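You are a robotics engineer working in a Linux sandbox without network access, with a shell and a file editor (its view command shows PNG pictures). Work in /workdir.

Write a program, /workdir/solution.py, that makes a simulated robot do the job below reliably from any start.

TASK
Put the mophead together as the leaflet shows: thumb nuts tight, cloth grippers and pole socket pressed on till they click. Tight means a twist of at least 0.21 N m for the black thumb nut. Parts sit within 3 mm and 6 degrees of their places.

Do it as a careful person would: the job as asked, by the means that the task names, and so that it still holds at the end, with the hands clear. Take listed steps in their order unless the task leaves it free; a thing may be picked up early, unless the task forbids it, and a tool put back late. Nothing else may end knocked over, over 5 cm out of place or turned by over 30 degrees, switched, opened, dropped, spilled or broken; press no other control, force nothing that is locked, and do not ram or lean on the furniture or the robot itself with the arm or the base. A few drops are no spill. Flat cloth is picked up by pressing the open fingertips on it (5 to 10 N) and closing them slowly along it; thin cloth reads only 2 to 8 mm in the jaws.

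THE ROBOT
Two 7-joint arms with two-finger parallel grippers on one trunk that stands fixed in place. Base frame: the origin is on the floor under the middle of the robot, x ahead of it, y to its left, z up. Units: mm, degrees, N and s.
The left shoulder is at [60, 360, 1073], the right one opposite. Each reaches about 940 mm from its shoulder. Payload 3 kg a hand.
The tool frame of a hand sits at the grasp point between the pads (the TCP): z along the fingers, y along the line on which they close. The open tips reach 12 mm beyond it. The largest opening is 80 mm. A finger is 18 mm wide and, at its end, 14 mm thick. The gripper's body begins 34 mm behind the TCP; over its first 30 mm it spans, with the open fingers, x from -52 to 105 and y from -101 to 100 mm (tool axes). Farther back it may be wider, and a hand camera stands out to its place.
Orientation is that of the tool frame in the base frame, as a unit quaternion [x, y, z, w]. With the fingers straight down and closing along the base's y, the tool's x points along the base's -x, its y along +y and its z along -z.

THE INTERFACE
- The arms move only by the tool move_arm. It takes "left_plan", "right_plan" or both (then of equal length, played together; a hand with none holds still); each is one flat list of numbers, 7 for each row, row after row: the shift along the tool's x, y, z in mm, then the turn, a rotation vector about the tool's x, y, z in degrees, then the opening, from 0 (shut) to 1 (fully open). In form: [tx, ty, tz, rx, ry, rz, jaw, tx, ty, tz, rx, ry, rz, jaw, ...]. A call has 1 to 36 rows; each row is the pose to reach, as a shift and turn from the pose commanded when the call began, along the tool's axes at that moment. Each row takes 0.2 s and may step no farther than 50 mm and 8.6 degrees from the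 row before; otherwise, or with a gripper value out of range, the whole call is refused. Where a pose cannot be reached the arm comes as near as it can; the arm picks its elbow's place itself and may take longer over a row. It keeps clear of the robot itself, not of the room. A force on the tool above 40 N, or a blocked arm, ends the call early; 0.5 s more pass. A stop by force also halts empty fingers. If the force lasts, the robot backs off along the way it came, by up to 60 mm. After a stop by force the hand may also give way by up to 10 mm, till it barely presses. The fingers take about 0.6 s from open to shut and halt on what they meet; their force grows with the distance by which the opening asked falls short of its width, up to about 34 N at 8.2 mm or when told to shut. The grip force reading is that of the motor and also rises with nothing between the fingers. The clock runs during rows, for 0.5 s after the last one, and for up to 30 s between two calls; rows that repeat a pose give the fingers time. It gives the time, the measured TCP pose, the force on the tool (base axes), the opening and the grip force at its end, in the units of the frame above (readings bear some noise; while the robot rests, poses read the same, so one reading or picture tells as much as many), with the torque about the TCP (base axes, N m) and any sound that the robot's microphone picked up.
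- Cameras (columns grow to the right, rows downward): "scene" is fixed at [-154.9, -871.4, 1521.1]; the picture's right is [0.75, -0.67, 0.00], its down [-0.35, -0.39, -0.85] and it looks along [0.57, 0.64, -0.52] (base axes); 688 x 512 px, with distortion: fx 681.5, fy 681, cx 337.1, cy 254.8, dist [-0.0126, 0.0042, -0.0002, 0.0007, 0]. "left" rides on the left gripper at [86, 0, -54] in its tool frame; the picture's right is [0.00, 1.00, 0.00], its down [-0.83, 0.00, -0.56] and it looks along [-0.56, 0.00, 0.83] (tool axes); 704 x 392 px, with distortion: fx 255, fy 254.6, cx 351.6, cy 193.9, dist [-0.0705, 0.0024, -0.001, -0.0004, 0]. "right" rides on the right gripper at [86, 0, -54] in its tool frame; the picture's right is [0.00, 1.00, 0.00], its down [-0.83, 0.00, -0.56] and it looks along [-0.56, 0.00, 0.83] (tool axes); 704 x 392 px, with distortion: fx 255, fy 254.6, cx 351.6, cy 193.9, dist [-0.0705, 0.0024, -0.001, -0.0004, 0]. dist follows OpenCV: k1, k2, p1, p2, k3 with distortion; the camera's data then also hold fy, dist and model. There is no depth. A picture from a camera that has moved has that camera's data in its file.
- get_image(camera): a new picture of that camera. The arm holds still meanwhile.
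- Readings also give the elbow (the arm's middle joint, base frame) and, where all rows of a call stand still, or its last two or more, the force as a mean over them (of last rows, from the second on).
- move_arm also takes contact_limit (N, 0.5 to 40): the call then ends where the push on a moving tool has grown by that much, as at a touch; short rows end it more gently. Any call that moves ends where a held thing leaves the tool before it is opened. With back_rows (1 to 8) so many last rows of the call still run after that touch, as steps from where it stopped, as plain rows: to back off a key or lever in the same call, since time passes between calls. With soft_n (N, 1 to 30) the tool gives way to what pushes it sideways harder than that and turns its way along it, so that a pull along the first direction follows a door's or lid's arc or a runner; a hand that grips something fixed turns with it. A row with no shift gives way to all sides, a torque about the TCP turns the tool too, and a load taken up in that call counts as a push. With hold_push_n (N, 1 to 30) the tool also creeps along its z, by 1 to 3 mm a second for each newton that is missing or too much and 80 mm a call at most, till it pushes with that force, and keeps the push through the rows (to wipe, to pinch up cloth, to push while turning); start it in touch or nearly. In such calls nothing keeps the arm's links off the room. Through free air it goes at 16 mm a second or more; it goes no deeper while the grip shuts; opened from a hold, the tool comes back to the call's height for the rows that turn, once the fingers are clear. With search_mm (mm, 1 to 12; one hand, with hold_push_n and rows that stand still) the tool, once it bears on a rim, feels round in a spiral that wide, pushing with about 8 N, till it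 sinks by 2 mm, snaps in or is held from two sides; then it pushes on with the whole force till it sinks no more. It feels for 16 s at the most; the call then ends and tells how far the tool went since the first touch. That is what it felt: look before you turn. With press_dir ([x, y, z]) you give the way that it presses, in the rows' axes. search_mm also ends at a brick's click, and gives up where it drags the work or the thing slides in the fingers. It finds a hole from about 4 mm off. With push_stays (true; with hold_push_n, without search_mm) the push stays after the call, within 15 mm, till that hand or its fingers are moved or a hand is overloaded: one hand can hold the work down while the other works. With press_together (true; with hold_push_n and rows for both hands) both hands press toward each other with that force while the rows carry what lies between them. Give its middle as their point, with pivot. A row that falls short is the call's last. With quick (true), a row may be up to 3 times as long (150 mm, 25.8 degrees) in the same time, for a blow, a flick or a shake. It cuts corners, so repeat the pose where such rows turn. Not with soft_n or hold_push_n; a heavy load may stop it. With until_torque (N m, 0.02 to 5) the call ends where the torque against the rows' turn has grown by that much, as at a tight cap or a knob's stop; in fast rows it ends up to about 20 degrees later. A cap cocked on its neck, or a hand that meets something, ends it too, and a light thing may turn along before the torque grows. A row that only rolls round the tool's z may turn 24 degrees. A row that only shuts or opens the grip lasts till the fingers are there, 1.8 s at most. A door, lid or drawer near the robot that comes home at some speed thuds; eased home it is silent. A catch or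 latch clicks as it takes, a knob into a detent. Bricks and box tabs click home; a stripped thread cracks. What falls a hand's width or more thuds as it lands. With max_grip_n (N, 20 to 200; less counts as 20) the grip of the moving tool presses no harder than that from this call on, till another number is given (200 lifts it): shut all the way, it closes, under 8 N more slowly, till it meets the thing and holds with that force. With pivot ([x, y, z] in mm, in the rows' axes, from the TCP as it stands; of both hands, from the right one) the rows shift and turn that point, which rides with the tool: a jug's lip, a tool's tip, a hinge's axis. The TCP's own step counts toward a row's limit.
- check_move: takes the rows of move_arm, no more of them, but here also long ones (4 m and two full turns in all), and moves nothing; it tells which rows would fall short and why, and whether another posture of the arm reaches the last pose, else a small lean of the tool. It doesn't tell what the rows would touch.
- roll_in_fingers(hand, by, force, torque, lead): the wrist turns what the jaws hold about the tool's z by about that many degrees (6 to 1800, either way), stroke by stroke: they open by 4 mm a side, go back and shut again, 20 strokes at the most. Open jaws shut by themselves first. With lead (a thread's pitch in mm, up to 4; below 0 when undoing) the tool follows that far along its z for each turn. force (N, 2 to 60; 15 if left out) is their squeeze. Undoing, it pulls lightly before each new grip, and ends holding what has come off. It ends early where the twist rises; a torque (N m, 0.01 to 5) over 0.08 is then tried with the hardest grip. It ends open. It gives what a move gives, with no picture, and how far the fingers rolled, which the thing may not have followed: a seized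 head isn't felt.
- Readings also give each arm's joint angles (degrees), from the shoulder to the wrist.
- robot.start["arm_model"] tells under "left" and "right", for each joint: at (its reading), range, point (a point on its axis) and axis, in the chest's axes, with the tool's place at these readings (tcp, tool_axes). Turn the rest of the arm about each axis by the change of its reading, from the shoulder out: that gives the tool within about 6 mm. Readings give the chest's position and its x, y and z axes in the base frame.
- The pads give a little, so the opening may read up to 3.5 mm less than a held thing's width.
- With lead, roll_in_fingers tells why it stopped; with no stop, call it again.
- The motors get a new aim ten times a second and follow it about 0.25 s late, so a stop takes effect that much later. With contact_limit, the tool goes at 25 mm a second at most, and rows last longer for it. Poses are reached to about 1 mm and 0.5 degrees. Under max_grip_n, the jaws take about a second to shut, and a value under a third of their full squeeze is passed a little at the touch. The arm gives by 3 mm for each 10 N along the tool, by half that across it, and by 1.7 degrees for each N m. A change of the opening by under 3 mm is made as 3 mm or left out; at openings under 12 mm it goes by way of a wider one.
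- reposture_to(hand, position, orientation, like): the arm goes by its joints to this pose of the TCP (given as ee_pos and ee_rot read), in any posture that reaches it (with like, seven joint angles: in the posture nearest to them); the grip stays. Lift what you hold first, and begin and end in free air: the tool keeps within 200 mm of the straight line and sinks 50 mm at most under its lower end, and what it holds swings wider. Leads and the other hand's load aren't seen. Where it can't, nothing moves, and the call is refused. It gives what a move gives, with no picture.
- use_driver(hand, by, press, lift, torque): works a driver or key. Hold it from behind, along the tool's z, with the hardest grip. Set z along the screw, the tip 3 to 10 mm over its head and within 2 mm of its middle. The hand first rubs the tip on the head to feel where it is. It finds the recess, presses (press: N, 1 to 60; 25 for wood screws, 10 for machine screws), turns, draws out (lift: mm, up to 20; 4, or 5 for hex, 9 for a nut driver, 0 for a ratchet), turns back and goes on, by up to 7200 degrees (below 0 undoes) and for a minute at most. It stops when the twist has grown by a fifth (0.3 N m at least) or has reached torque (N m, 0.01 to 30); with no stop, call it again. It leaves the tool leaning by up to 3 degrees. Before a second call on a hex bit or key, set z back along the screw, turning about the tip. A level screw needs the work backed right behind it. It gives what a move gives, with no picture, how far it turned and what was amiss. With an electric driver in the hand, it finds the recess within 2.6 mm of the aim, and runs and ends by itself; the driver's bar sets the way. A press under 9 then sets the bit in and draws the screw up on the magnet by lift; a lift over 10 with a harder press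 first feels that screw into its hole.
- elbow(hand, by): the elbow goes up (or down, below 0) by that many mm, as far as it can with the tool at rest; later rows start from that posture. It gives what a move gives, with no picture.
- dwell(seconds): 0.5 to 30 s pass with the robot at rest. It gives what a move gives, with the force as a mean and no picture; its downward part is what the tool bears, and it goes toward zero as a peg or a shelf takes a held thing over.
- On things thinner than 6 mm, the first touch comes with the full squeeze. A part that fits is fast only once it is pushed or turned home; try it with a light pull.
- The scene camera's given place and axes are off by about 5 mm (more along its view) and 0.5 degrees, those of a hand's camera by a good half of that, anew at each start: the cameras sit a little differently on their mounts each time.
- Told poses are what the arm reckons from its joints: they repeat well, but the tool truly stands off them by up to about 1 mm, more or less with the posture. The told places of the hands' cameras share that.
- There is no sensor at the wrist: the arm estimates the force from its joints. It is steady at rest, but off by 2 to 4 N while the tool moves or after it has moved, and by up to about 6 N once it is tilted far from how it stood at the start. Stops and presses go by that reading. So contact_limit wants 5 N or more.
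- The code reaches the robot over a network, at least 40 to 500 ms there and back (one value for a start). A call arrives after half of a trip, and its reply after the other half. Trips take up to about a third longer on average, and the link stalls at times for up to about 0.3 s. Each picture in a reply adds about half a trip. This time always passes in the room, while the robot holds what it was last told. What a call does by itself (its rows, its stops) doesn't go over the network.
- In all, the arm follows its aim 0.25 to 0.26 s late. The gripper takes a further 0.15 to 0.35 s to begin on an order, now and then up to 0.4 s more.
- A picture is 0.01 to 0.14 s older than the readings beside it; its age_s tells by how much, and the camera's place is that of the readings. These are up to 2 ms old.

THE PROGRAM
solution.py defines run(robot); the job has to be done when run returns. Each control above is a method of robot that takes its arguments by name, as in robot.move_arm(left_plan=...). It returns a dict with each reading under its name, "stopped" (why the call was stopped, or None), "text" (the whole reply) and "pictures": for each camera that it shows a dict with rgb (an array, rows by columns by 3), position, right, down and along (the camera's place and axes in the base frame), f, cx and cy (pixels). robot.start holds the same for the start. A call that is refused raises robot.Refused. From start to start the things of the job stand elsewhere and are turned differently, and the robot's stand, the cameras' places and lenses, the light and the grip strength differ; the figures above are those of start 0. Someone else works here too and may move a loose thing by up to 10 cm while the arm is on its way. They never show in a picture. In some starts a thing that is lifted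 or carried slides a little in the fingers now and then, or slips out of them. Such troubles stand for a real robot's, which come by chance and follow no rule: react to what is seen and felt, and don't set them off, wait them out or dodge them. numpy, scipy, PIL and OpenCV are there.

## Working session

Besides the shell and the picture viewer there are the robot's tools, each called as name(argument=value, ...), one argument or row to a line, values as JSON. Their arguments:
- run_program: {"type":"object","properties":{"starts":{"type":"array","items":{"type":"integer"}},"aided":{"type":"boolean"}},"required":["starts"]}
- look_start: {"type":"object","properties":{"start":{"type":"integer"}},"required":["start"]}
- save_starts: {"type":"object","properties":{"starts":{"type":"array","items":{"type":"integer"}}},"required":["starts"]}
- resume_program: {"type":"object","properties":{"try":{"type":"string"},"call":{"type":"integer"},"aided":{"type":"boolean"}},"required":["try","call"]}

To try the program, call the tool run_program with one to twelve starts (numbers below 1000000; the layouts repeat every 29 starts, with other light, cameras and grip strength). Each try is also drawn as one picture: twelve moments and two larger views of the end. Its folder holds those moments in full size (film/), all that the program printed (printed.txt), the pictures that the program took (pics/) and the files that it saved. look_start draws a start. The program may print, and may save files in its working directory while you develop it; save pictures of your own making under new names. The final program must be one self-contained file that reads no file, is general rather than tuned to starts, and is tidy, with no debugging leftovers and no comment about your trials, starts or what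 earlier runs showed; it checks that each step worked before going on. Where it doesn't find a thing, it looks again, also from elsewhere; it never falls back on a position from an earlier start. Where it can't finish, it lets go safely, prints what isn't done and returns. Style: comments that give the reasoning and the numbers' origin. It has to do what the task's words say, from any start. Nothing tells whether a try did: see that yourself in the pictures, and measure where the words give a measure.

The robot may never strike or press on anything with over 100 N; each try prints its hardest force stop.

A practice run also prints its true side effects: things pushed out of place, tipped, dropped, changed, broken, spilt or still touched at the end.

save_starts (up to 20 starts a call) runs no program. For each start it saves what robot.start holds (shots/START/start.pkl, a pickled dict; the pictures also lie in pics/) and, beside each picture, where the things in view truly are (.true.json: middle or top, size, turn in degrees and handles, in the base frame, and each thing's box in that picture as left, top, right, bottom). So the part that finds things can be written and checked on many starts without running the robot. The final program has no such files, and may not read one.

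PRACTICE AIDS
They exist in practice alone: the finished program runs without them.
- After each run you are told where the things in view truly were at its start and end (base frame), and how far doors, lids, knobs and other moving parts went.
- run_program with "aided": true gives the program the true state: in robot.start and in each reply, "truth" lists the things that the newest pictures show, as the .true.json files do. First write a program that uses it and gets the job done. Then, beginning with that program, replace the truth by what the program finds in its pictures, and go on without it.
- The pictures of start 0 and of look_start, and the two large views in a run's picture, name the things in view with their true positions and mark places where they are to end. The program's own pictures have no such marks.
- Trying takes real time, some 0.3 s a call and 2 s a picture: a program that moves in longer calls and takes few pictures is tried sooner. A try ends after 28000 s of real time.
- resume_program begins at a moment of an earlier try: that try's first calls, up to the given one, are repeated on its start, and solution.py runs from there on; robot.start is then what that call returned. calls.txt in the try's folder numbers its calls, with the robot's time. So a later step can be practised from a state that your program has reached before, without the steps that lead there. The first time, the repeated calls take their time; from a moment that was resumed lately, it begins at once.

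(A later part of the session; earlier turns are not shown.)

run_program(
  starts=[1044,1045,1046,1047,1048,1049,1050,1051,1052,1053,1054,1055],
  aided=false,
)

```text
start 1044: the program ran to its end; ended at 1350 s after 749 calls; force stops 0; side effects: none; picture: runs/037_start1044/film.png
truly, at the start (base frame, mm): mop frame middle [603.0, -53.0, 764.0], turned -92.0 degrees; swivel post middle [662.0, 137.0, 768.0], turned -131.0 degrees; keeper plate middle [465.0, -43.0, 756.0], turned -93.0 degrees; yellow marker ring middle [687.0, -255.0, 746.0], turned -149.0 degrees; pole socket middle [553.0, -245.0, 754.0], turned -173.0 degrees; black thumb nut middle [408.0, -55.0, 746.0], turned -4.0 degrees; black thumb nut middle [399.0, -200.0, 746.0], turned 49.0 degrees; cloth gripper middle [567.0, 191.0, 748.0], turned -66.0 degrees; cloth gripper middle [459.0, 93.0, 748.0], turned -115.0 degrees; cloth gripper middle [506.0, 253.0, 748.0], turned -97.0 degrees; cloth gripper middle [404.0, 112.0, 748.0], turned -9.0 degrees; new filter middle [650.0, 290.0, 770.0], turned -90.0 degrees; vacuum motor unit middle [730.0, 400.0, 808.0], turned -90.0 degrees; scrap tray middle [760.0, 255.0, 755.0], turned -90.0 degrees; crevice nozzle middle [880.0, 220.0, 762.0], turned -90.0 degrees; foam sleeve middle [880.0, 290.0, 762.0], turned -90.0 degrees
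truly, at the end (base frame, mm): mop frame middle [601.0, -38.0, 764.0], turned -92.0 degrees; keeper plate middle [602.0, -38.0, 773.0], turned -92.0 degrees; yellow marker ring middle [601.0, -38.0, 783.0], turned -106.0 degrees; pole socket middle [602.0, -37.0, 824.0], turned 103.0 degrees; black thumb nut middle [600.0, -86.0, 783.0], turned 65.0 degrees; black thumb nut middle [602.0, 10.0, 783.0], turned 12.0 degrees; cloth gripper middle [578.0, 66.0, 756.0], turned -156.0 degrees; cloth gripper middle [624.0, -141.0, 756.0], turned -176.0 degrees; cloth gripper middle [630.0, 64.0, 756.0], turned -83.0 degrees; cloth gripper middle [572.0, -140.0, 756.0], turned -71.0 degrees; vacuum motor unit middle [730.0, 400.0, 808.0], turned -90.0 degrees; new filter middle [650.0, 290.0, 770.0], turned -90.0 degrees
Looking again: the frame is not where it was seen.
Looking again: the cloth gripper does not go into its place.
Looking again: the plate slipped out of the left hand.
The mophead is put together.

start 1045: the program ran to its end; ended at 1441 s after 713 calls; force stops 1, the hardest at 40 N; side effects: none; picture: runs/037_start1045/film.png
truly, at the start (base frame, mm): mop frame middle [483.0, 62.0, 764.0], turned -91.0 degrees; swivel post middle [384.0, 273.0, 768.0], turned -180.0 degrees; keeper plate middle [370.0, 102.0, 756.0], turned -91.0 degrees; yellow marker ring middle [443.0, -141.0, 746.0], turned 48.0 degrees; pole socket middle [589.0, 54.0, 754.0], turned -35.0 degrees; black thumb nut middle [359.0, -28.0, 746.0], turned 118.0 degrees; black thumb nut middle [276.0, 142.0, 746.0], turned 90.0 degrees; cloth gripper middle [484.0, 337.0, 748.0], turned 62.0 degrees; cloth gripper middle [596.0, 251.0, 748.0], turned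 77.0 degrees; cloth gripper middle [293.0, -126.0, 748.0], turned -12.0 degrees; cloth gripper middle [580.0, -28.0, 748.0], turned -84.0 degrees; new filter middle [550.0, 390.0, 770.0], turned -90.0 degrees; vacuum motor unit middle [630.0, 500.0, 808.0], turned -90.0 degrees; scrap tray middle [660.0, 355.0, 755.0], turned -90.0 degrees; crevice nozzle middle [780.0, 320.0, 762.0], turned -90.0 degrees; mophead leaflet middle [744.0, 65.0, 873.0], turned -89.0 degrees
truly, at the end (base frame, mm): mop frame middle [487.0, 62.0, 764.0], turned -95.0 degrees; keeper plate middle [488.0, 62.0, 773.0], turned -95.0 degrees; yellow marker ring middle [488.0, 61.0, 783.0], turned 86.0 degrees; pole socket middle [488.0, 61.0, 825.0], turned 80.0 degrees; black thumb nut middle [483.0, 14.0, 783.0], turned 121.0 degrees; black thumb nut middle [491.0, 109.0, 783.0], turned 151.0 degrees; cloth gripper middle [522.0, 162.0, 756.0], turned 104.0 degrees; cloth gripper middle [471.0, 167.0, 756.0], turned -3.0 degrees; cloth gripper middle [452.0, -39.0, 756.0], turned 47.0 degrees; cloth gripper middle [503.0, -43.0, 756.0], turned -29.0 degrees; new filter middle [550.0, 390.0, 770.0], turned -90.0 degrees; clogged filter middle [700.0, 590.0, 770.0], turned -90.0 degrees; scrap tray middle [660.0, 355.0, 755.0], turned -90.0 degrees
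Looking again: the nut has slid in the jaws.
Looking again: the nut slipped out of the right hand.
The mophead is put together.

start 1046: the program ran to its end; ended at 1148 s after 651 calls; force stops 0; side effects: none; picture: runs/037_start1046/film.png
truly, at the start (base frame, mm): mop frame middle [524.0, 120.0, 764.0], turned -93.0 degrees; swivel post middle [527.0, 361.0, 768.0], turned 91.0 degrees; keeper plate middle [410.0, 102.0, 756.0], turned -96.0 degrees; yellow marker ring middle [364.0, -59.0, 746.0], turned -105.0 degrees; pole socket middle [333.0, 36.0, 754.0], turned -101.0 degrees; black thumb nut middle [399.0, 270.0, 746.0], turned -119.0 degrees; black thumb nut middle [330.0, -112.0, 746.0], turned 120.0 degrees; cloth gripper middle [343.0, 197.0, 748.0], turned 39.0 degrees; cloth gripper middle [648.0, 244.0, 748.0], turned -67.0 degrees; cloth gripper middle [578.0, 351.0, 748.0], turned 28.0 degrees; cloth gripper middle [510.0, -75.0, 748.0], turned 133.0 degrees; new filter middle [600.0, 440.0, 770.0], turned -90.0 degrees; vacuum motor unit middle [680.0, 550.0, 808.0], turned -90.0 degrees; scrap tray middle [710.0, 405.0, 755.0], turned -90.0 degrees; mophead leaflet middle [802.0, 82.0, 873.0], turned -91.0 degrees; crevice nozzle middle [830.0, 370.0, 762.0], turned -90.0 degrees
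truly, at the end (base frame, mm): mop frame middle [529.0, 119.0, 764.0], turned -94.0 degrees; keeper plate middle [530.0, 118.0, 773.0], turned -94.0 degrees; yellow marker ring middle [529.0, 118.0, 783.0], turned -79.0 degrees; pole socket middle [530.0, 118.0, 825.0], turned 71.0 degrees; black thumb nut middle [526.0, 71.0, 783.0], turned -133.0 degrees; black thumb nut middle [533.0, 167.0, 783.0], turned 151.0 degrees; cloth gripper middle [496.0, 18.0, 756.0], turned 5.0 degrees; cloth gripper middle [563.0, 220.0, 756.0], turned -147.0 degrees; cloth gripper middle [511.0, 223.0, 756.0], turned 40.0 degrees; cloth gripper middle [548.0, 14.0, 756.0], turned 111.0 degrees; new filter middle [600.0, 440.0, 770.0], turned -90.0 degrees; scrap tray middle [710.0, 405.0, 755.0], turned -90.0 degrees
Looking again: the cloth gripper does not go into its place.
The mophead is put together.

start 1047: the program ran to its end; ended at 1116 s after 612 calls; force stops 0; side effects: none; picture: runs/037_start1047/film.png
truly, at the start (base frame, mm): mop frame middle [590.0, 5.0, 764.0], turned -90.0 degrees; swivel post middle [683.0, 176.0, 768.0], turned 98.0 degrees; keeper plate middle [479.0, -18.0, 756.0], turned -90.0 degrees; yellow marker ring middle [497.0, -128.0, 746.0], turned -80.0 degrees; pole socket middle [695.0, -23.0, 754.0], turned -38.0 degrees; black thumb nut middle [609.0, 183.0, 746.0], turned -99.0 degrees; black thumb nut middle [446.0, -205.0, 746.0], turned -21.0 degrees; cloth gripper middle [391.0, 84.0, 748.0], turned 97.0 degrees; cloth gripper middle [520.0, 221.0, 748.0], turned 171.0 degrees; cloth gripper middle [384.0, -80.0, 748.0], turned -149.0 degrees; cloth gripper middle [518.0, -184.0, 748.0], turned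 35.0 degrees; wooden rest middle [479.0, -18.0, 746.0], turned -90.0 degrees; new filter middle [650.0, 340.0, 770.0], turned -90.0 degrees; mophead leaflet middle [844.0, 11.0, 873.0], turned -90.0 degrees; scrap tray middle [760.0, 305.0, 755.0], turned -90.0 degrees; vacuum motor unit middle [730.0, 450.0, 808.0], turned -90.0 degrees
truly, at the end (base frame, mm): mop frame middle [590.0, 7.0, 764.0], turned -90.0 degrees; keeper plate middle [589.0, 7.0, 773.0], turned -90.0 degrees; yellow marker ring middle [590.0, 7.0, 783.0], turned -96.0 degrees; pole socket middle [590.0, 7.0, 825.0], turned 40.0 degrees; black thumb nut middle [590.0, 55.0, 783.0], turned -74.0 degrees; black thumb nut middle [589.0, -41.0, 783.0], turned -23.0 degrees; cloth gripper middle [564.0, 110.0, 756.0], turned 142.0 degrees; cloth gripper middle [616.0, 110.0, 756.0], turned 141.0 degrees; cloth gripper middle [563.0, -96.0, 756.0], turned 166.0 degrees; cloth gripper middle [615.0, -96.0, 756.0], turned 6.0 degrees; new filter middle [650.0, 340.0, 770.0], turned -90.0 degrees; vacuum motor unit middle [730.0, 450.0, 808.0], turned -90.0 degrees
The mophead is put together.

start 1048: the program ran to its end; ended at 1093 s after 616 calls; force stops 0; side effects: none; picture: runs/037_start1048/film.png
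truly, at the start (base frame, mm): mop frame middle [558.0, 35.0, 764.0], turned 97.0 degrees; swivel post middle [331.0, 240.0, 768.0], turned 94.0 degrees; keeper plate middle [400.0, 38.0, 756.0], turned -88.0 degrees; yellow marker ring middle [409.0, -97.0, 746.0], turned 11.0 degrees; pole socket middle [573.0, -158.0, 754.0], turned -79.0 degrees; black thumb nut middle [430.0, 256.0, 746.0], turned 126.0 degrees; black thumb nut middle [337.0, -91.0, 746.0], turned -9.0 degrees; cloth gripper middle [430.0, 356.0, 748.0], turned 26.0 degrees; cloth gripper middle [629.0, 230.0, 748.0], turned -143.0 degrees; cloth gripper middle [529.0, 214.0, 748.0], turned 120.0 degrees; cloth gripper middle [328.0, -1.0, 748.0], turned -124.0 degrees; new filter middle [600.0, 390.0, 770.0], turned -90.0 degrees; mophead leaflet middle [778.0, 30.0, 873.0], turned -90.0 degrees; scrap tray middle [710.0, 355.0, 755.0], turned -90.0 degrees; vacuum motor unit middle [680.0, 500.0, 808.0], turned -90.0 degrees; crevice nozzle middle [830.0, 320.0, 762.0], turned -90.0 degrees
truly, at the end (base frame, mm): mop frame middle [556.0, 30.0, 764.0], turned 96.0 degrees; keeper plate middle [556.0, 29.0, 773.0], turned -84.0 degrees; yellow marker ring middle [556.0, 29.0, 783.0], turned 61.0 degrees; pole socket middle [557.0, 29.0, 825.0], turned 176.0 degrees; black thumb nut middle [551.0, 78.0, 783.0], turned 113.0 degrees; black thumb nut middle [561.0, -18.0, 783.0], turned -52.0 degrees; cloth gripper middle [519.0, 130.0, 756.0], turned 32.0 degrees; cloth gripper middle [571.0, 135.0, 756.0], turned 163.0 degrees; cloth gripper middle [541.0, -75.0, 756.0], turned 52.0 degrees; cloth gripper middle [593.0, -70.0, 756.0], turned -163.0 degrees; new filter middle [600.0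, 390.0, 770.0], turned -90.0 degrees; vacuum motor unit middle [680.0, 500.0, 808.0], turned -90.0 degrees; dosing cup middle [605.0, 695.0, 768.0], turned -90.0 degrees; clogged filter middle [750.0, 590.0, 770.0], turned -90.0 degrees
Looking again: the hand met something on its way down to the socket.
The mophead is put together.

start 1049: the program ran to its end; ended at 1043 s after 618 calls; force stops 0; side effects: none; picture: runs/037_start1049/film.png
truly, at the start (base frame, mm): mop frame middle [530.0, -65.0, 764.0], turned -84.0 degrees; swivel post middle [528.0, 208.0, 768.0], turned -44.0 degrees; keeper plate middle [416.0, -119.0, 756.0], turned -98.0 degrees; yellow marker ring middle [331.0, -115.0, 746.0], turned -34.0 degrees; pole socket middle [458.0, -301.0, 754.0], turned -153.0 degrees; black thumb nut middle [427.0, 6.0, 746.0], turned 104.0 degrees; black thumb nut middle [334.0, 32.0, 746.0], turned 6.0 degrees; cloth gripper middle [591.0, 116.0, 748.0], turned -18.0 degrees; cloth gripper middle [395.0, 190.0, 748.0], turned 95.0 degrees; cloth gripper middle [631.0, 19.0, 748.0], turned 130.0 degrees; cloth gripper middle [337.0, -203.0, 748.0], turned -92.0 degrees; wooden rest middle [416.0, -119.0, 746.0], turned -98.0 degrees; new filter middle [600.0, 240.0, 770.0], turned -90.0 degrees; scrap tray middle [710.0, 205.0, 755.0], turned -90.0 degrees; vacuum motor unit middle [680.0, 350.0, 808.0], turned -90.0 degrees; mophead leaflet middle [804.0, -112.0, 873.0], turned -90.0 degrees
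truly, at the end (base frame, mm): mop frame middle [528.0, -66.0, 764.0], turned -85.0 degrees; keeper plate middle [528.0, -66.0, 773.0], turned -85.0 degrees; yellow marker ring middle [528.0, -66.0, 783.0], turned -43.0 degrees; pole socket middle [529.0, -65.0, 825.0], turned 50.0 degrees; black thumb nut middle [532.0, -114.0, 783.0], turned 119.0 degrees; black thumb nut middle [524.0, -18.0, 783.0], turned -26.0 degrees; cloth gripper middle [545.0, 39.0, 756.0], turned -88.0 degrees; cloth gripper middle [493.0, 35.0, 756.0], turned 128.0 degrees; cloth gripper middle [563.0, -166.0, 756.0], turned -164.0 degrees; cloth gripper middle [511.0, -171.0, 756.0], turned -41.0 degrees; dosing cup middle [605.0, 545.0, 768.0], turned -90.0 degrees; vacuum motor unit middle [680.0, 350.0, 808.0], turned -90.0 degrees; new filter middle [600.0, 240.0, 770.0], turned -90.0 degrees; clogged filter middle [750.0, 440.0, 770.0], turned -90.0 degrees
Looking again: the nut slipped out of the right hand.
The mophead is put together.

start 1050: the program ran to its end; ended at 1226 s after 604 calls; force stops 0; side effects: none; picture: runs/037_start1050/film.png
truly, at the start (base frame, mm): mop frame middle [643.0, -85.0, 764.0], turned 90.0 degrees; swivel post middle [622.0, 174.0, 768.0], turned -51.0 degrees; keeper plate middle [460.0, -45.0, 756.0], turned -90.0 degrees; yellow marker ring middle [474.0, 90.0, 746.0], turned 4.0 degrees; pole socket middle [508.0, -233.0, 754.0], turned -49.0 degrees; black thumb nut middle [616.0, 107.0, 746.0], turned -15.0 degrees; black thumb nut middle [525.0, 84.0, 746.0], turned 58.0 degrees; cloth gripper middle [549.0, -96.0, 748.0], turned 44.0 degrees; cloth gripper middle [479.0, -143.0, 748.0], turned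 73.0 degrees; cloth gripper middle [430.0, -231.0, 748.0], turned 27.0 degrees; cloth gripper middle [518.0, 26.0, 748.0], turned -25.0 degrees; new filter middle [650.0, 290.0, 770.0], turned -90.0 degrees; wooden rest middle [460.0, -45.0, 746.0], turned -90.0 degrees; scrap tray middle [760.0, 255.0, 755.0], turned -90.0 degrees; vacuum motor unit middle [730.0, 400.0, 808.0], turned -90.0 degrees; mophead leaflet middle [837.0, -39.0, 873.0], turned -88.0 degrees
truly, at the end (base frame, mm): mop frame middle [645.0, -85.0, 764.0], turned 90.0 degrees; swivel post middle [646.0, -85.0, 783.0], turned -90.0 degrees; keeper plate middle [646.0, -85.0, 773.0], turned -90.0 degrees; yellow marker ring middle [646.0, -85.0, 783.0], turned 66.0 degrees; pole socket middle [646.0, -85.0, 825.0], turned -30.0 degrees; black thumb nut middle [645.0, -37.0, 783.0], turned -20.0 degrees; black thumb nut middle [645.0, -133.0, 783.0], turned 129.0 degrees; cloth gripper middle [671.0, -189.0, 756.0], turned 106.0 degrees; cloth gripper middle [619.0, -188.0, 756.0], turned 28.0 degrees; cloth gripper middle [619.0, 18.0, 756.0], turned 102.0 degrees; cloth gripper middle [671.0, 17.0, 756.0], turned -40.0 degrees; dosing cup middle [655.0, 595.0, 768.0], turned -90.0 degrees; vacuum motor unit middle [730.0, 400.0, 808.0], turned -90.0 degrees; new filter middle [650.0, 290.0, 770.0], turned -90.0 degrees
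Looking again: the jaws closed to 0.0 mm where the cloth gripper was.
The mophead is put together.

start 1051: the program ran to its end; ended at 1162 s after 610 calls; force stops 0; side effects: none; picture: runs/037_start1051/film.png
truly, at the start (base frame, mm): mop frame middle [630.0, -4.0, 764.0], turned -88.0 degrees; swivel post middle [494.0, 118.0, 768.0], turned -97.0 degrees; keeper plate middle [481.0, -40.0, 756.0], turned -119.0 degrees; yellow marker ring middle [598.0, -208.0, 746.0], turned 96.0 degrees; pole socket middle [738.0, -187.0, 754.0], turned -21.0 degrees; black thumb nut middle [439.0, 118.0, 746.0], turned 101.0 degrees; black thumb nut middle [468.0, -173.0, 746.0], turned -112.0 degrees; cloth gripper middle [738.0, -47.0, 748.0], turned -1.0 degrees; cloth gripper middle [734.0, 163.0, 748.0], turned 60.0 degrees; cloth gripper middle [504.0, 308.0, 748.0], turned 55.0 degrees; cloth gripper middle [735.0, 30.0, 748.0], turned -168.0 degrees; new filter middle [700.0, 340.0, 770.0], turned -90.0 degrees; wooden rest middle [481.0, -40.0, 746.0], turned -119.0 degrees; scrap tray middle [810.0, 305.0, 755.0], turned -90.0 degrees; mophead leaflet middle [896.0, 3.0, 873.0], turned -88.0 degrees; vacuum motor unit middle [780.0, 450.0, 808.0], turned -90.0 degrees
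truly, at the end (base frame, mm): mop frame middle [632.0, -3.0, 764.0], turned -88.0 degrees; swivel post middle [632.0, -3.0, 783.0], turned -88.0 degrees; keeper plate middle [632.0, -3.0, 773.0], turned -88.0 degrees; yellow marker ring middle [632.0, -3.0, 783.0], turned 173.0 degrees; pole socket middle [633.0, -3.0, 825.0], turned -108.0 degrees; black thumb nut middle [630.0, 45.0, 783.0], turned 111.0 degrees; black thumb nut middle [633.0, -51.0, 783.0], turned -148.0 degrees; cloth gripper middle [661.0, -105.0, 756.0], turned 46.0 degrees; cloth gripper middle [654.0, 101.0, 756.0], turned 34.0 degrees; cloth gripper middle [602.0, 99.0, 756.0], turned 57.0 degrees; cloth gripper middle [609.0, -107.0, 756.0], turned -121.0 degrees; new filter middle [700.0, 340.0, 770.0], turned -90.0 degrees
Looking again: the cloth gripper is not where it was seen.
The mophead is put together.

start 1052: the program ran to its end; ended at 963 s after 572 calls; force stops 0; side effects: none; picture: runs/037_start1052/film.png
truly, at the start (base frame, mm): mop frame middle [575.0, -51.0, 764.0], turned 76.0 degrees; swivel post middle [541.0, 245.0, 768.0], turned 129.0 degrees; keeper plate middle [392.0, 49.0, 756.0], turned -73.0 degrees; yellow marker ring middle [542.0, -231.0, 746.0], turned -158.0 degrees; pole socket middle [427.0, -109.0, 754.0], turned 114.0 degrees; black thumb nut middle [315.0, 157.0, 746.0], turned -136.0 degrees; black thumb nut middle [396.0, 196.0, 746.0], turned -176.0 degrees; cloth gripper middle [569.0, 153.0, 748.0], turned -169.0 degrees; cloth gripper middle [313.0, 50.0, 748.0], turned 20.0 degrees; cloth gripper middle [424.0, -198.0, 748.0], turned 138.0 degrees; cloth gripper middle [347.0, -238.0, 748.0], turned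 -16.0 degrees; new filter middle [600.0, 290.0, 770.0], turned -90.0 degrees; scrap tray middle [710.0, 255.0, 755.0], turned -90.0 degrees; vacuum motor unit middle [680.0, 400.0, 808.0], turned -90.0 degrees; wooden rest middle [392.0, 49.0, 746.0], turned -73.0 degrees; mophead leaflet middle [793.0, -44.0, 873.0], turned -86.0 degrees
truly, at the end (base frame, mm): mop frame middle [572.0, -49.0, 764.0], turned 76.0 degrees; swivel post middle [572.0, -49.0, 783.0], turned 76.0 degrees; keeper plate middle [571.0, -49.0, 773.0], turned -104.0 degrees; yellow marker ring middle [572.0, -49.0, 783.0], turned -128.0 degrees; pole socket middle [573.0, -48.0, 825.0], turned -89.0 degrees; black thumb nut middle [560.0, -96.0, 783.0], turned -154.0 degrees; black thumb nut middle [584.0, -3.0, 783.0], turned 135.0 degrees; cloth gripper middle [623.0, 44.0, 756.0], turned 102.0 degrees; cloth gripper middle [572.0, 57.0, 756.0], turned 37.0 degrees; cloth gripper middle [572.0, -155.0, 756.0], turned 123.0 degrees; cloth gripper middle [522.0, -143.0, 756.0], turned 15.0 degrees; dosing cup middle [605.0, 595.0, 768.0], turned -90.0 degrees; vacuum motor unit middle [680.0, 400.0, 808.0], turned -90.0 degrees; new filter middle [600.0, 290.0, 770.0], turned -90.0 degrees; clogged filter middle [750.0, 490.0, 770.0], turned -90.0 degrees
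The mophead is put together.

start 1053: the program ran to its end; ended at 1058 s after 593 calls; force stops 0; side effects: none; picture: runs/037_start1053/film.png
truly, at the start (base frame, mm): mop frame middle [458.0, -22.0, 764.0], turned -90.0 degrees; swivel post middle [450.0, 206.0, 768.0], turned 179.0 degrees; keeper plate middle [369.0, -123.0, 756.0], turned -89.0 degrees; yellow marker ring middle [310.0, -14.0, 746.0], turned 115.0 degrees; pole socket middle [292.0, -174.0, 754.0], turned 125.0 degrees; black thumb nut middle [575.0, -182.0, 746.0], turned 137.0 degrees; black thumb nut middle [292.0, -254.0, 746.0], turned 32.0 degrees; cloth gripper middle [297.0, 186.0, 748.0], turned -169.0 degrees; cloth gripper middle [568.0, 21.0, 748.0], turned -104.0 degrees; cloth gripper middle [306.0, 64.0, 748.0], turned -162.0 degrees; cloth gripper middle [497.0, -272.0, 748.0], turned 59.0 degrees; mophead leaflet middle [739.0, -44.0, 873.0], turned -88.0 degrees; wooden rest middle [369.0, -123.0, 746.0], turned -89.0 degrees; new filter middle [550.0, 290.0, 770.0], turned -90.0 degrees; scrap tray middle [660.0, 255.0, 755.0], turned -90.0 degrees; crevice nozzle middle [780.0, 220.0, 762.0], turned -90.0 degrees
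truly, at the end (base frame, mm): mop frame middle [458.0, -24.0, 764.0], turned -91.0 degrees; swivel post middle [459.0, -23.0, 783.0], turned 89.0 degrees; keeper plate middle [459.0, -23.0, 773.0], turned -91.0 degrees; yellow marker ring middle [459.0, -24.0, 783.0], turned 130.0 degrees; pole socket middle [459.0, -23.0, 825.0], turned 0.0 degrees; black thumb nut middle [457.0, -72.0, 783.0], turned 171.0 degrees; black thumb nut middle [459.0, 24.0, 783.0], turned 81.0 degrees; cloth gripper middle [435.0, 80.0, 756.0], turned -125.0 degrees; cloth gripper middle [487.0, 78.0, 756.0], turned -151.0 degrees; cloth gripper middle [430.0, -126.0, 756.0], turned 122.0 degrees; cloth gripper middle [482.0, -128.0, 756.0], turned 73.0 degrees; dosing cup middle [555.0, 595.0, 768.0], turned -90.0 degrees; vacuum motor unit middle [630.0, 400.0, 808.0], turned -90.0 degrees; new filter middle [550.0, 290.0, 770.0], turned -90.0 degrees; clogged filter middle [700.0, 490.0, 770.0], turned -90.0 degrees; peg board middle [710.0, 605.0, 765.0], turned -90.0 degrees
The mophead is put together.

start 1054: the program ran to its end; ended at 1262 s after 586 calls; force stops 0; side effects: none; picture: runs/037_start1054/film.png
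truly, at the start (base frame, mm): mop frame middle [521.0, -60.0, 764.0], turned 98.0 degrees; swivel post middle [510.0, 179.0, 768.0], turned -136.0 degrees; keeper plate middle [408.0, 8.0, 756.0], turned -90.0 degrees; yellow marker ring middle [660.0, -68.0, 746.0], turned 40.0 degrees; pole socket middle [314.0, -125.0, 754.0], turned -142.0 degrees; black thumb nut middle [560.0, 251.0, 746.0], turned -155.0 degrees; black thumb nut middle [650.0, 21.0, 746.0], turned 87.0 degrees; cloth gripper middle [399.0, -132.0, 748.0], turned -102.0 degrees; cloth gripper middle [351.0, 149.0, 748.0], turned 162.0 degrees; cloth gripper middle [601.0, 167.0, 748.0], turned -164.0 degrees; cloth gripper middle [349.0, 23.0, 748.0], turned 32.0 degrees; new filter middle [600.0, 340.0, 770.0], turned -90.0 degrees; scrap tray middle [710.0, 305.0, 755.0], turned -90.0 degrees; vacuum motor unit middle [680.0, 450.0, 808.0], turned -90.0 degrees; crevice nozzle middle [830.0, 270.0, 762.0], turned -90.0 degrees; mophead leaflet middle [828.0, -11.0, 873.0], turned -90.0 degrees
truly, at the end (base frame, mm): mop frame middle [521.0, -61.0, 764.0], turned 97.0 degrees; keeper plate middle [520.0, -61.0, 773.0], turned -82.0 degrees; yellow marker ring middle [520.0, -61.0, 783.0], turned 107.0 degrees; pole socket middle [521.0, -60.0, 825.0], turned -67.0 degrees; black thumb nut middle [515.0, -13.0, 783.0], turned 58.0 degrees; black thumb nut middle [527.0, -108.0, 783.0], turned 136.0 degrees; cloth gripper middle [560.0, -160.0, 756.0], turned -79.0 degrees; cloth gripper middle [533.0, 45.0, 756.0], turned 169.0 degrees; cloth gripper middle [482.0, 38.0, 756.0], turned 39.0 degrees; cloth gripper middle [508.0, -166.0, 756.0], turned -80.0 degrees; vacuum motor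 unit middle [680.0, 450.0, 808.0], turned -90.0 degrees; new filter middle [600.0, 340.0, 770.0], turned -90.0 degrees; clogged filter middle [750.0, 540.0, 770.0], turned -90.0 degrees
The mophead is put together.

start 1055: the program ran to its end; ended at 1159 s after 596 calls; force stops 0; side effects: none; picture: runs/037_start1055/film.png
truly, at the start (base frame, mm): mop frame middle [514.0, -97.0, 764.0], turned -98.0 degrees; swivel post middle [505.0, 88.0, 768.0], turned 77.0 degrees; keeper plate middle [399.0, -91.0, 756.0], turned -89.0 degrees; yellow marker ring middle [614.0, -284.0, 746.0], turned 25.0 degrees; pole socket middle [647.0, -76.0, 754.0], turned 85.0 degrees; black thumb nut middle [647.0, 33.0, 746.0], turned -171.0 degrees; black thumb nut middle [330.0, -142.0, 746.0], turned 155.0 degrees; cloth gripper middle [339.0, -88.0, 748.0], turned 120.0 degrees; cloth gripper middle [338.0, 5.0, 748.0], turned 154.0 degrees; cloth gripper middle [372.0, 73.0, 748.0], turned 77.0 degrees; cloth gripper middle [411.0, -292.0, 748.0], turned 149.0 degrees; new filter middle [600.0, 240.0, 770.0], turned -90.0 degrees; wooden rest middle [399.0, -91.0, 746.0], turned -89.0 degrees; scrap tray middle [710.0, 205.0, 755.0], turned -90.0 degrees; vacuum motor unit middle [680.0, 350.0, 808.0], turned -90.0 degrees; mophead leaflet middle [794.0, -116.0, 873.0], turned -93.0 degrees
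truly, at the end (base frame, mm): mop frame middle [514.0, -99.0, 764.0], turned -98.0 degrees; keeper plate middle [514.0, -99.0, 773.0], turned -97.0 degrees; yellow marker ring middle [514.0, -99.0, 783.0], turned 61.0 degrees; pole socket middle [515.0, -100.0, 824.0], turned -28.0 degrees; black thumb nut middle [521.0, -51.0, 783.0], turned 145.0 degrees; black thumb nut middle [508.0, -147.0, 783.0], turned 158.0 degrees; cloth gripper middle [502.0, 6.0, 756.0], turned -155.0 degrees; cloth gripper middle [475.0, -198.0, 756.0], turned 89.0 degrees; cloth gripper middle [554.0, 0.0, 756.0], turned 115.0 degrees; cloth gripper middle [527.0, -205.0, 756.0], turned 171.0 degrees; vacuum motor unit middle [680.0, 350.0, 808.0], turned -90.0 degrees; new filter middle [600.0, 240.0, 770.0], turned -90.0 degrees; clogged filter middle [750.0, 440.0, 770.0], turned -90.0 degrees
The mophead is put together.
```

```bash
cd /workdir && md5sum solution.py && ls runs/037_start1044 runs/037_start1044/film && head -5 runs/037_start1044/calls.txt | cut -c1-300; grep -c . runs/037_start1044/calls.txt; grep -i -m3 -E "heard|snap|click" runs/037_start1044/calls.txt | cut -c1-300; grep -m6 until_torque runs/037_start1044/calls.txt | cut -c1-400
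```

```text
75d66afb2fad35495497f1f80373509b  solution.py
runs/037_start1044:
calls.txt
film
film.png
pics
printed.txt
solution.py

runs/037_start1044/film:
00_0s.png
01_42s.png
02_93s.png
03_150s.png
04_215s.png
05_325s.png
06_454s.png
07_631s.png
08_820s.png
09_1012s.png
10_1189s.png
11_1350s.png
1 1.8 s move_arm
2 1.9 s get_image
3 3.8 s move_arm
4 4.0 s get_image
5 6.4 s move_arm
749
```

View /workdir/runs/037_start1044/film.png

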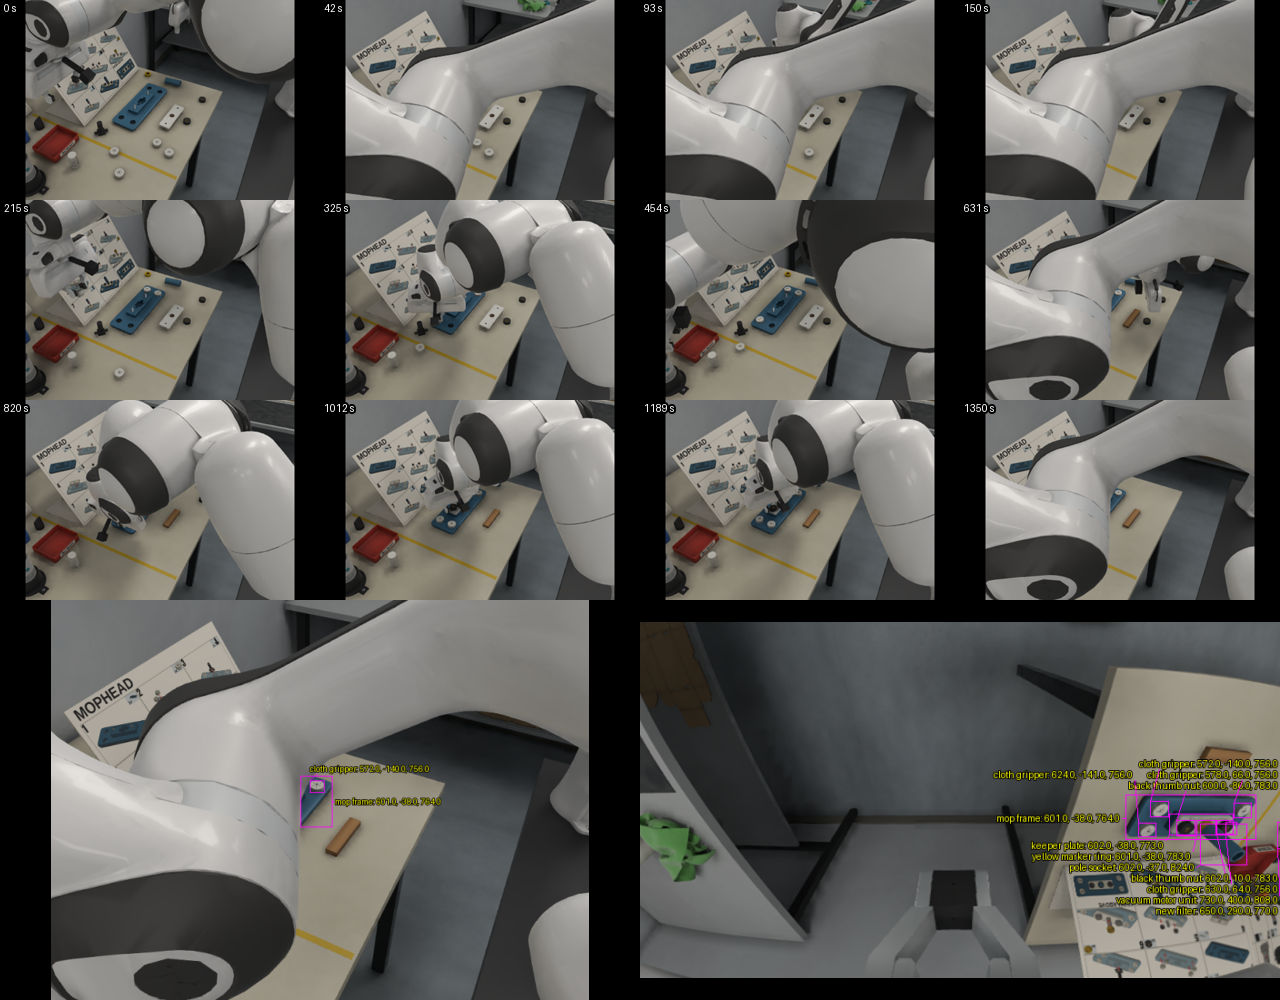

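```bash
cd /workdir && python - <<'E'
import glob,cv2,numpy as np
ims=[]
for r in sorted(glob.glob('runs/037_*')):
    fs=sorted(glob.glob(r+'/pics/*.png'),key=lambda f:int(f.split('/')[-1].split('_')[0]))
    im=cv2.imread(fs[-1])[0:330,172:532][::-1,::-1]
    im=cv2.convertScaleAbs(cv2.resize(im,None,fx=1.25,fy=1.25,interpolation=cv2.INTER_CUBIC),alpha=1.5)
    cv2.putText(im,r[-4:],(3,16),0,.6,(0,255,255),2);ims.append(im)
cv2.imwrite('pics/end037.png',np.vstack([np.hstack(ims[i:i+4]) for i in range(0,12,4)]))
E
```

```text
(no output)
```

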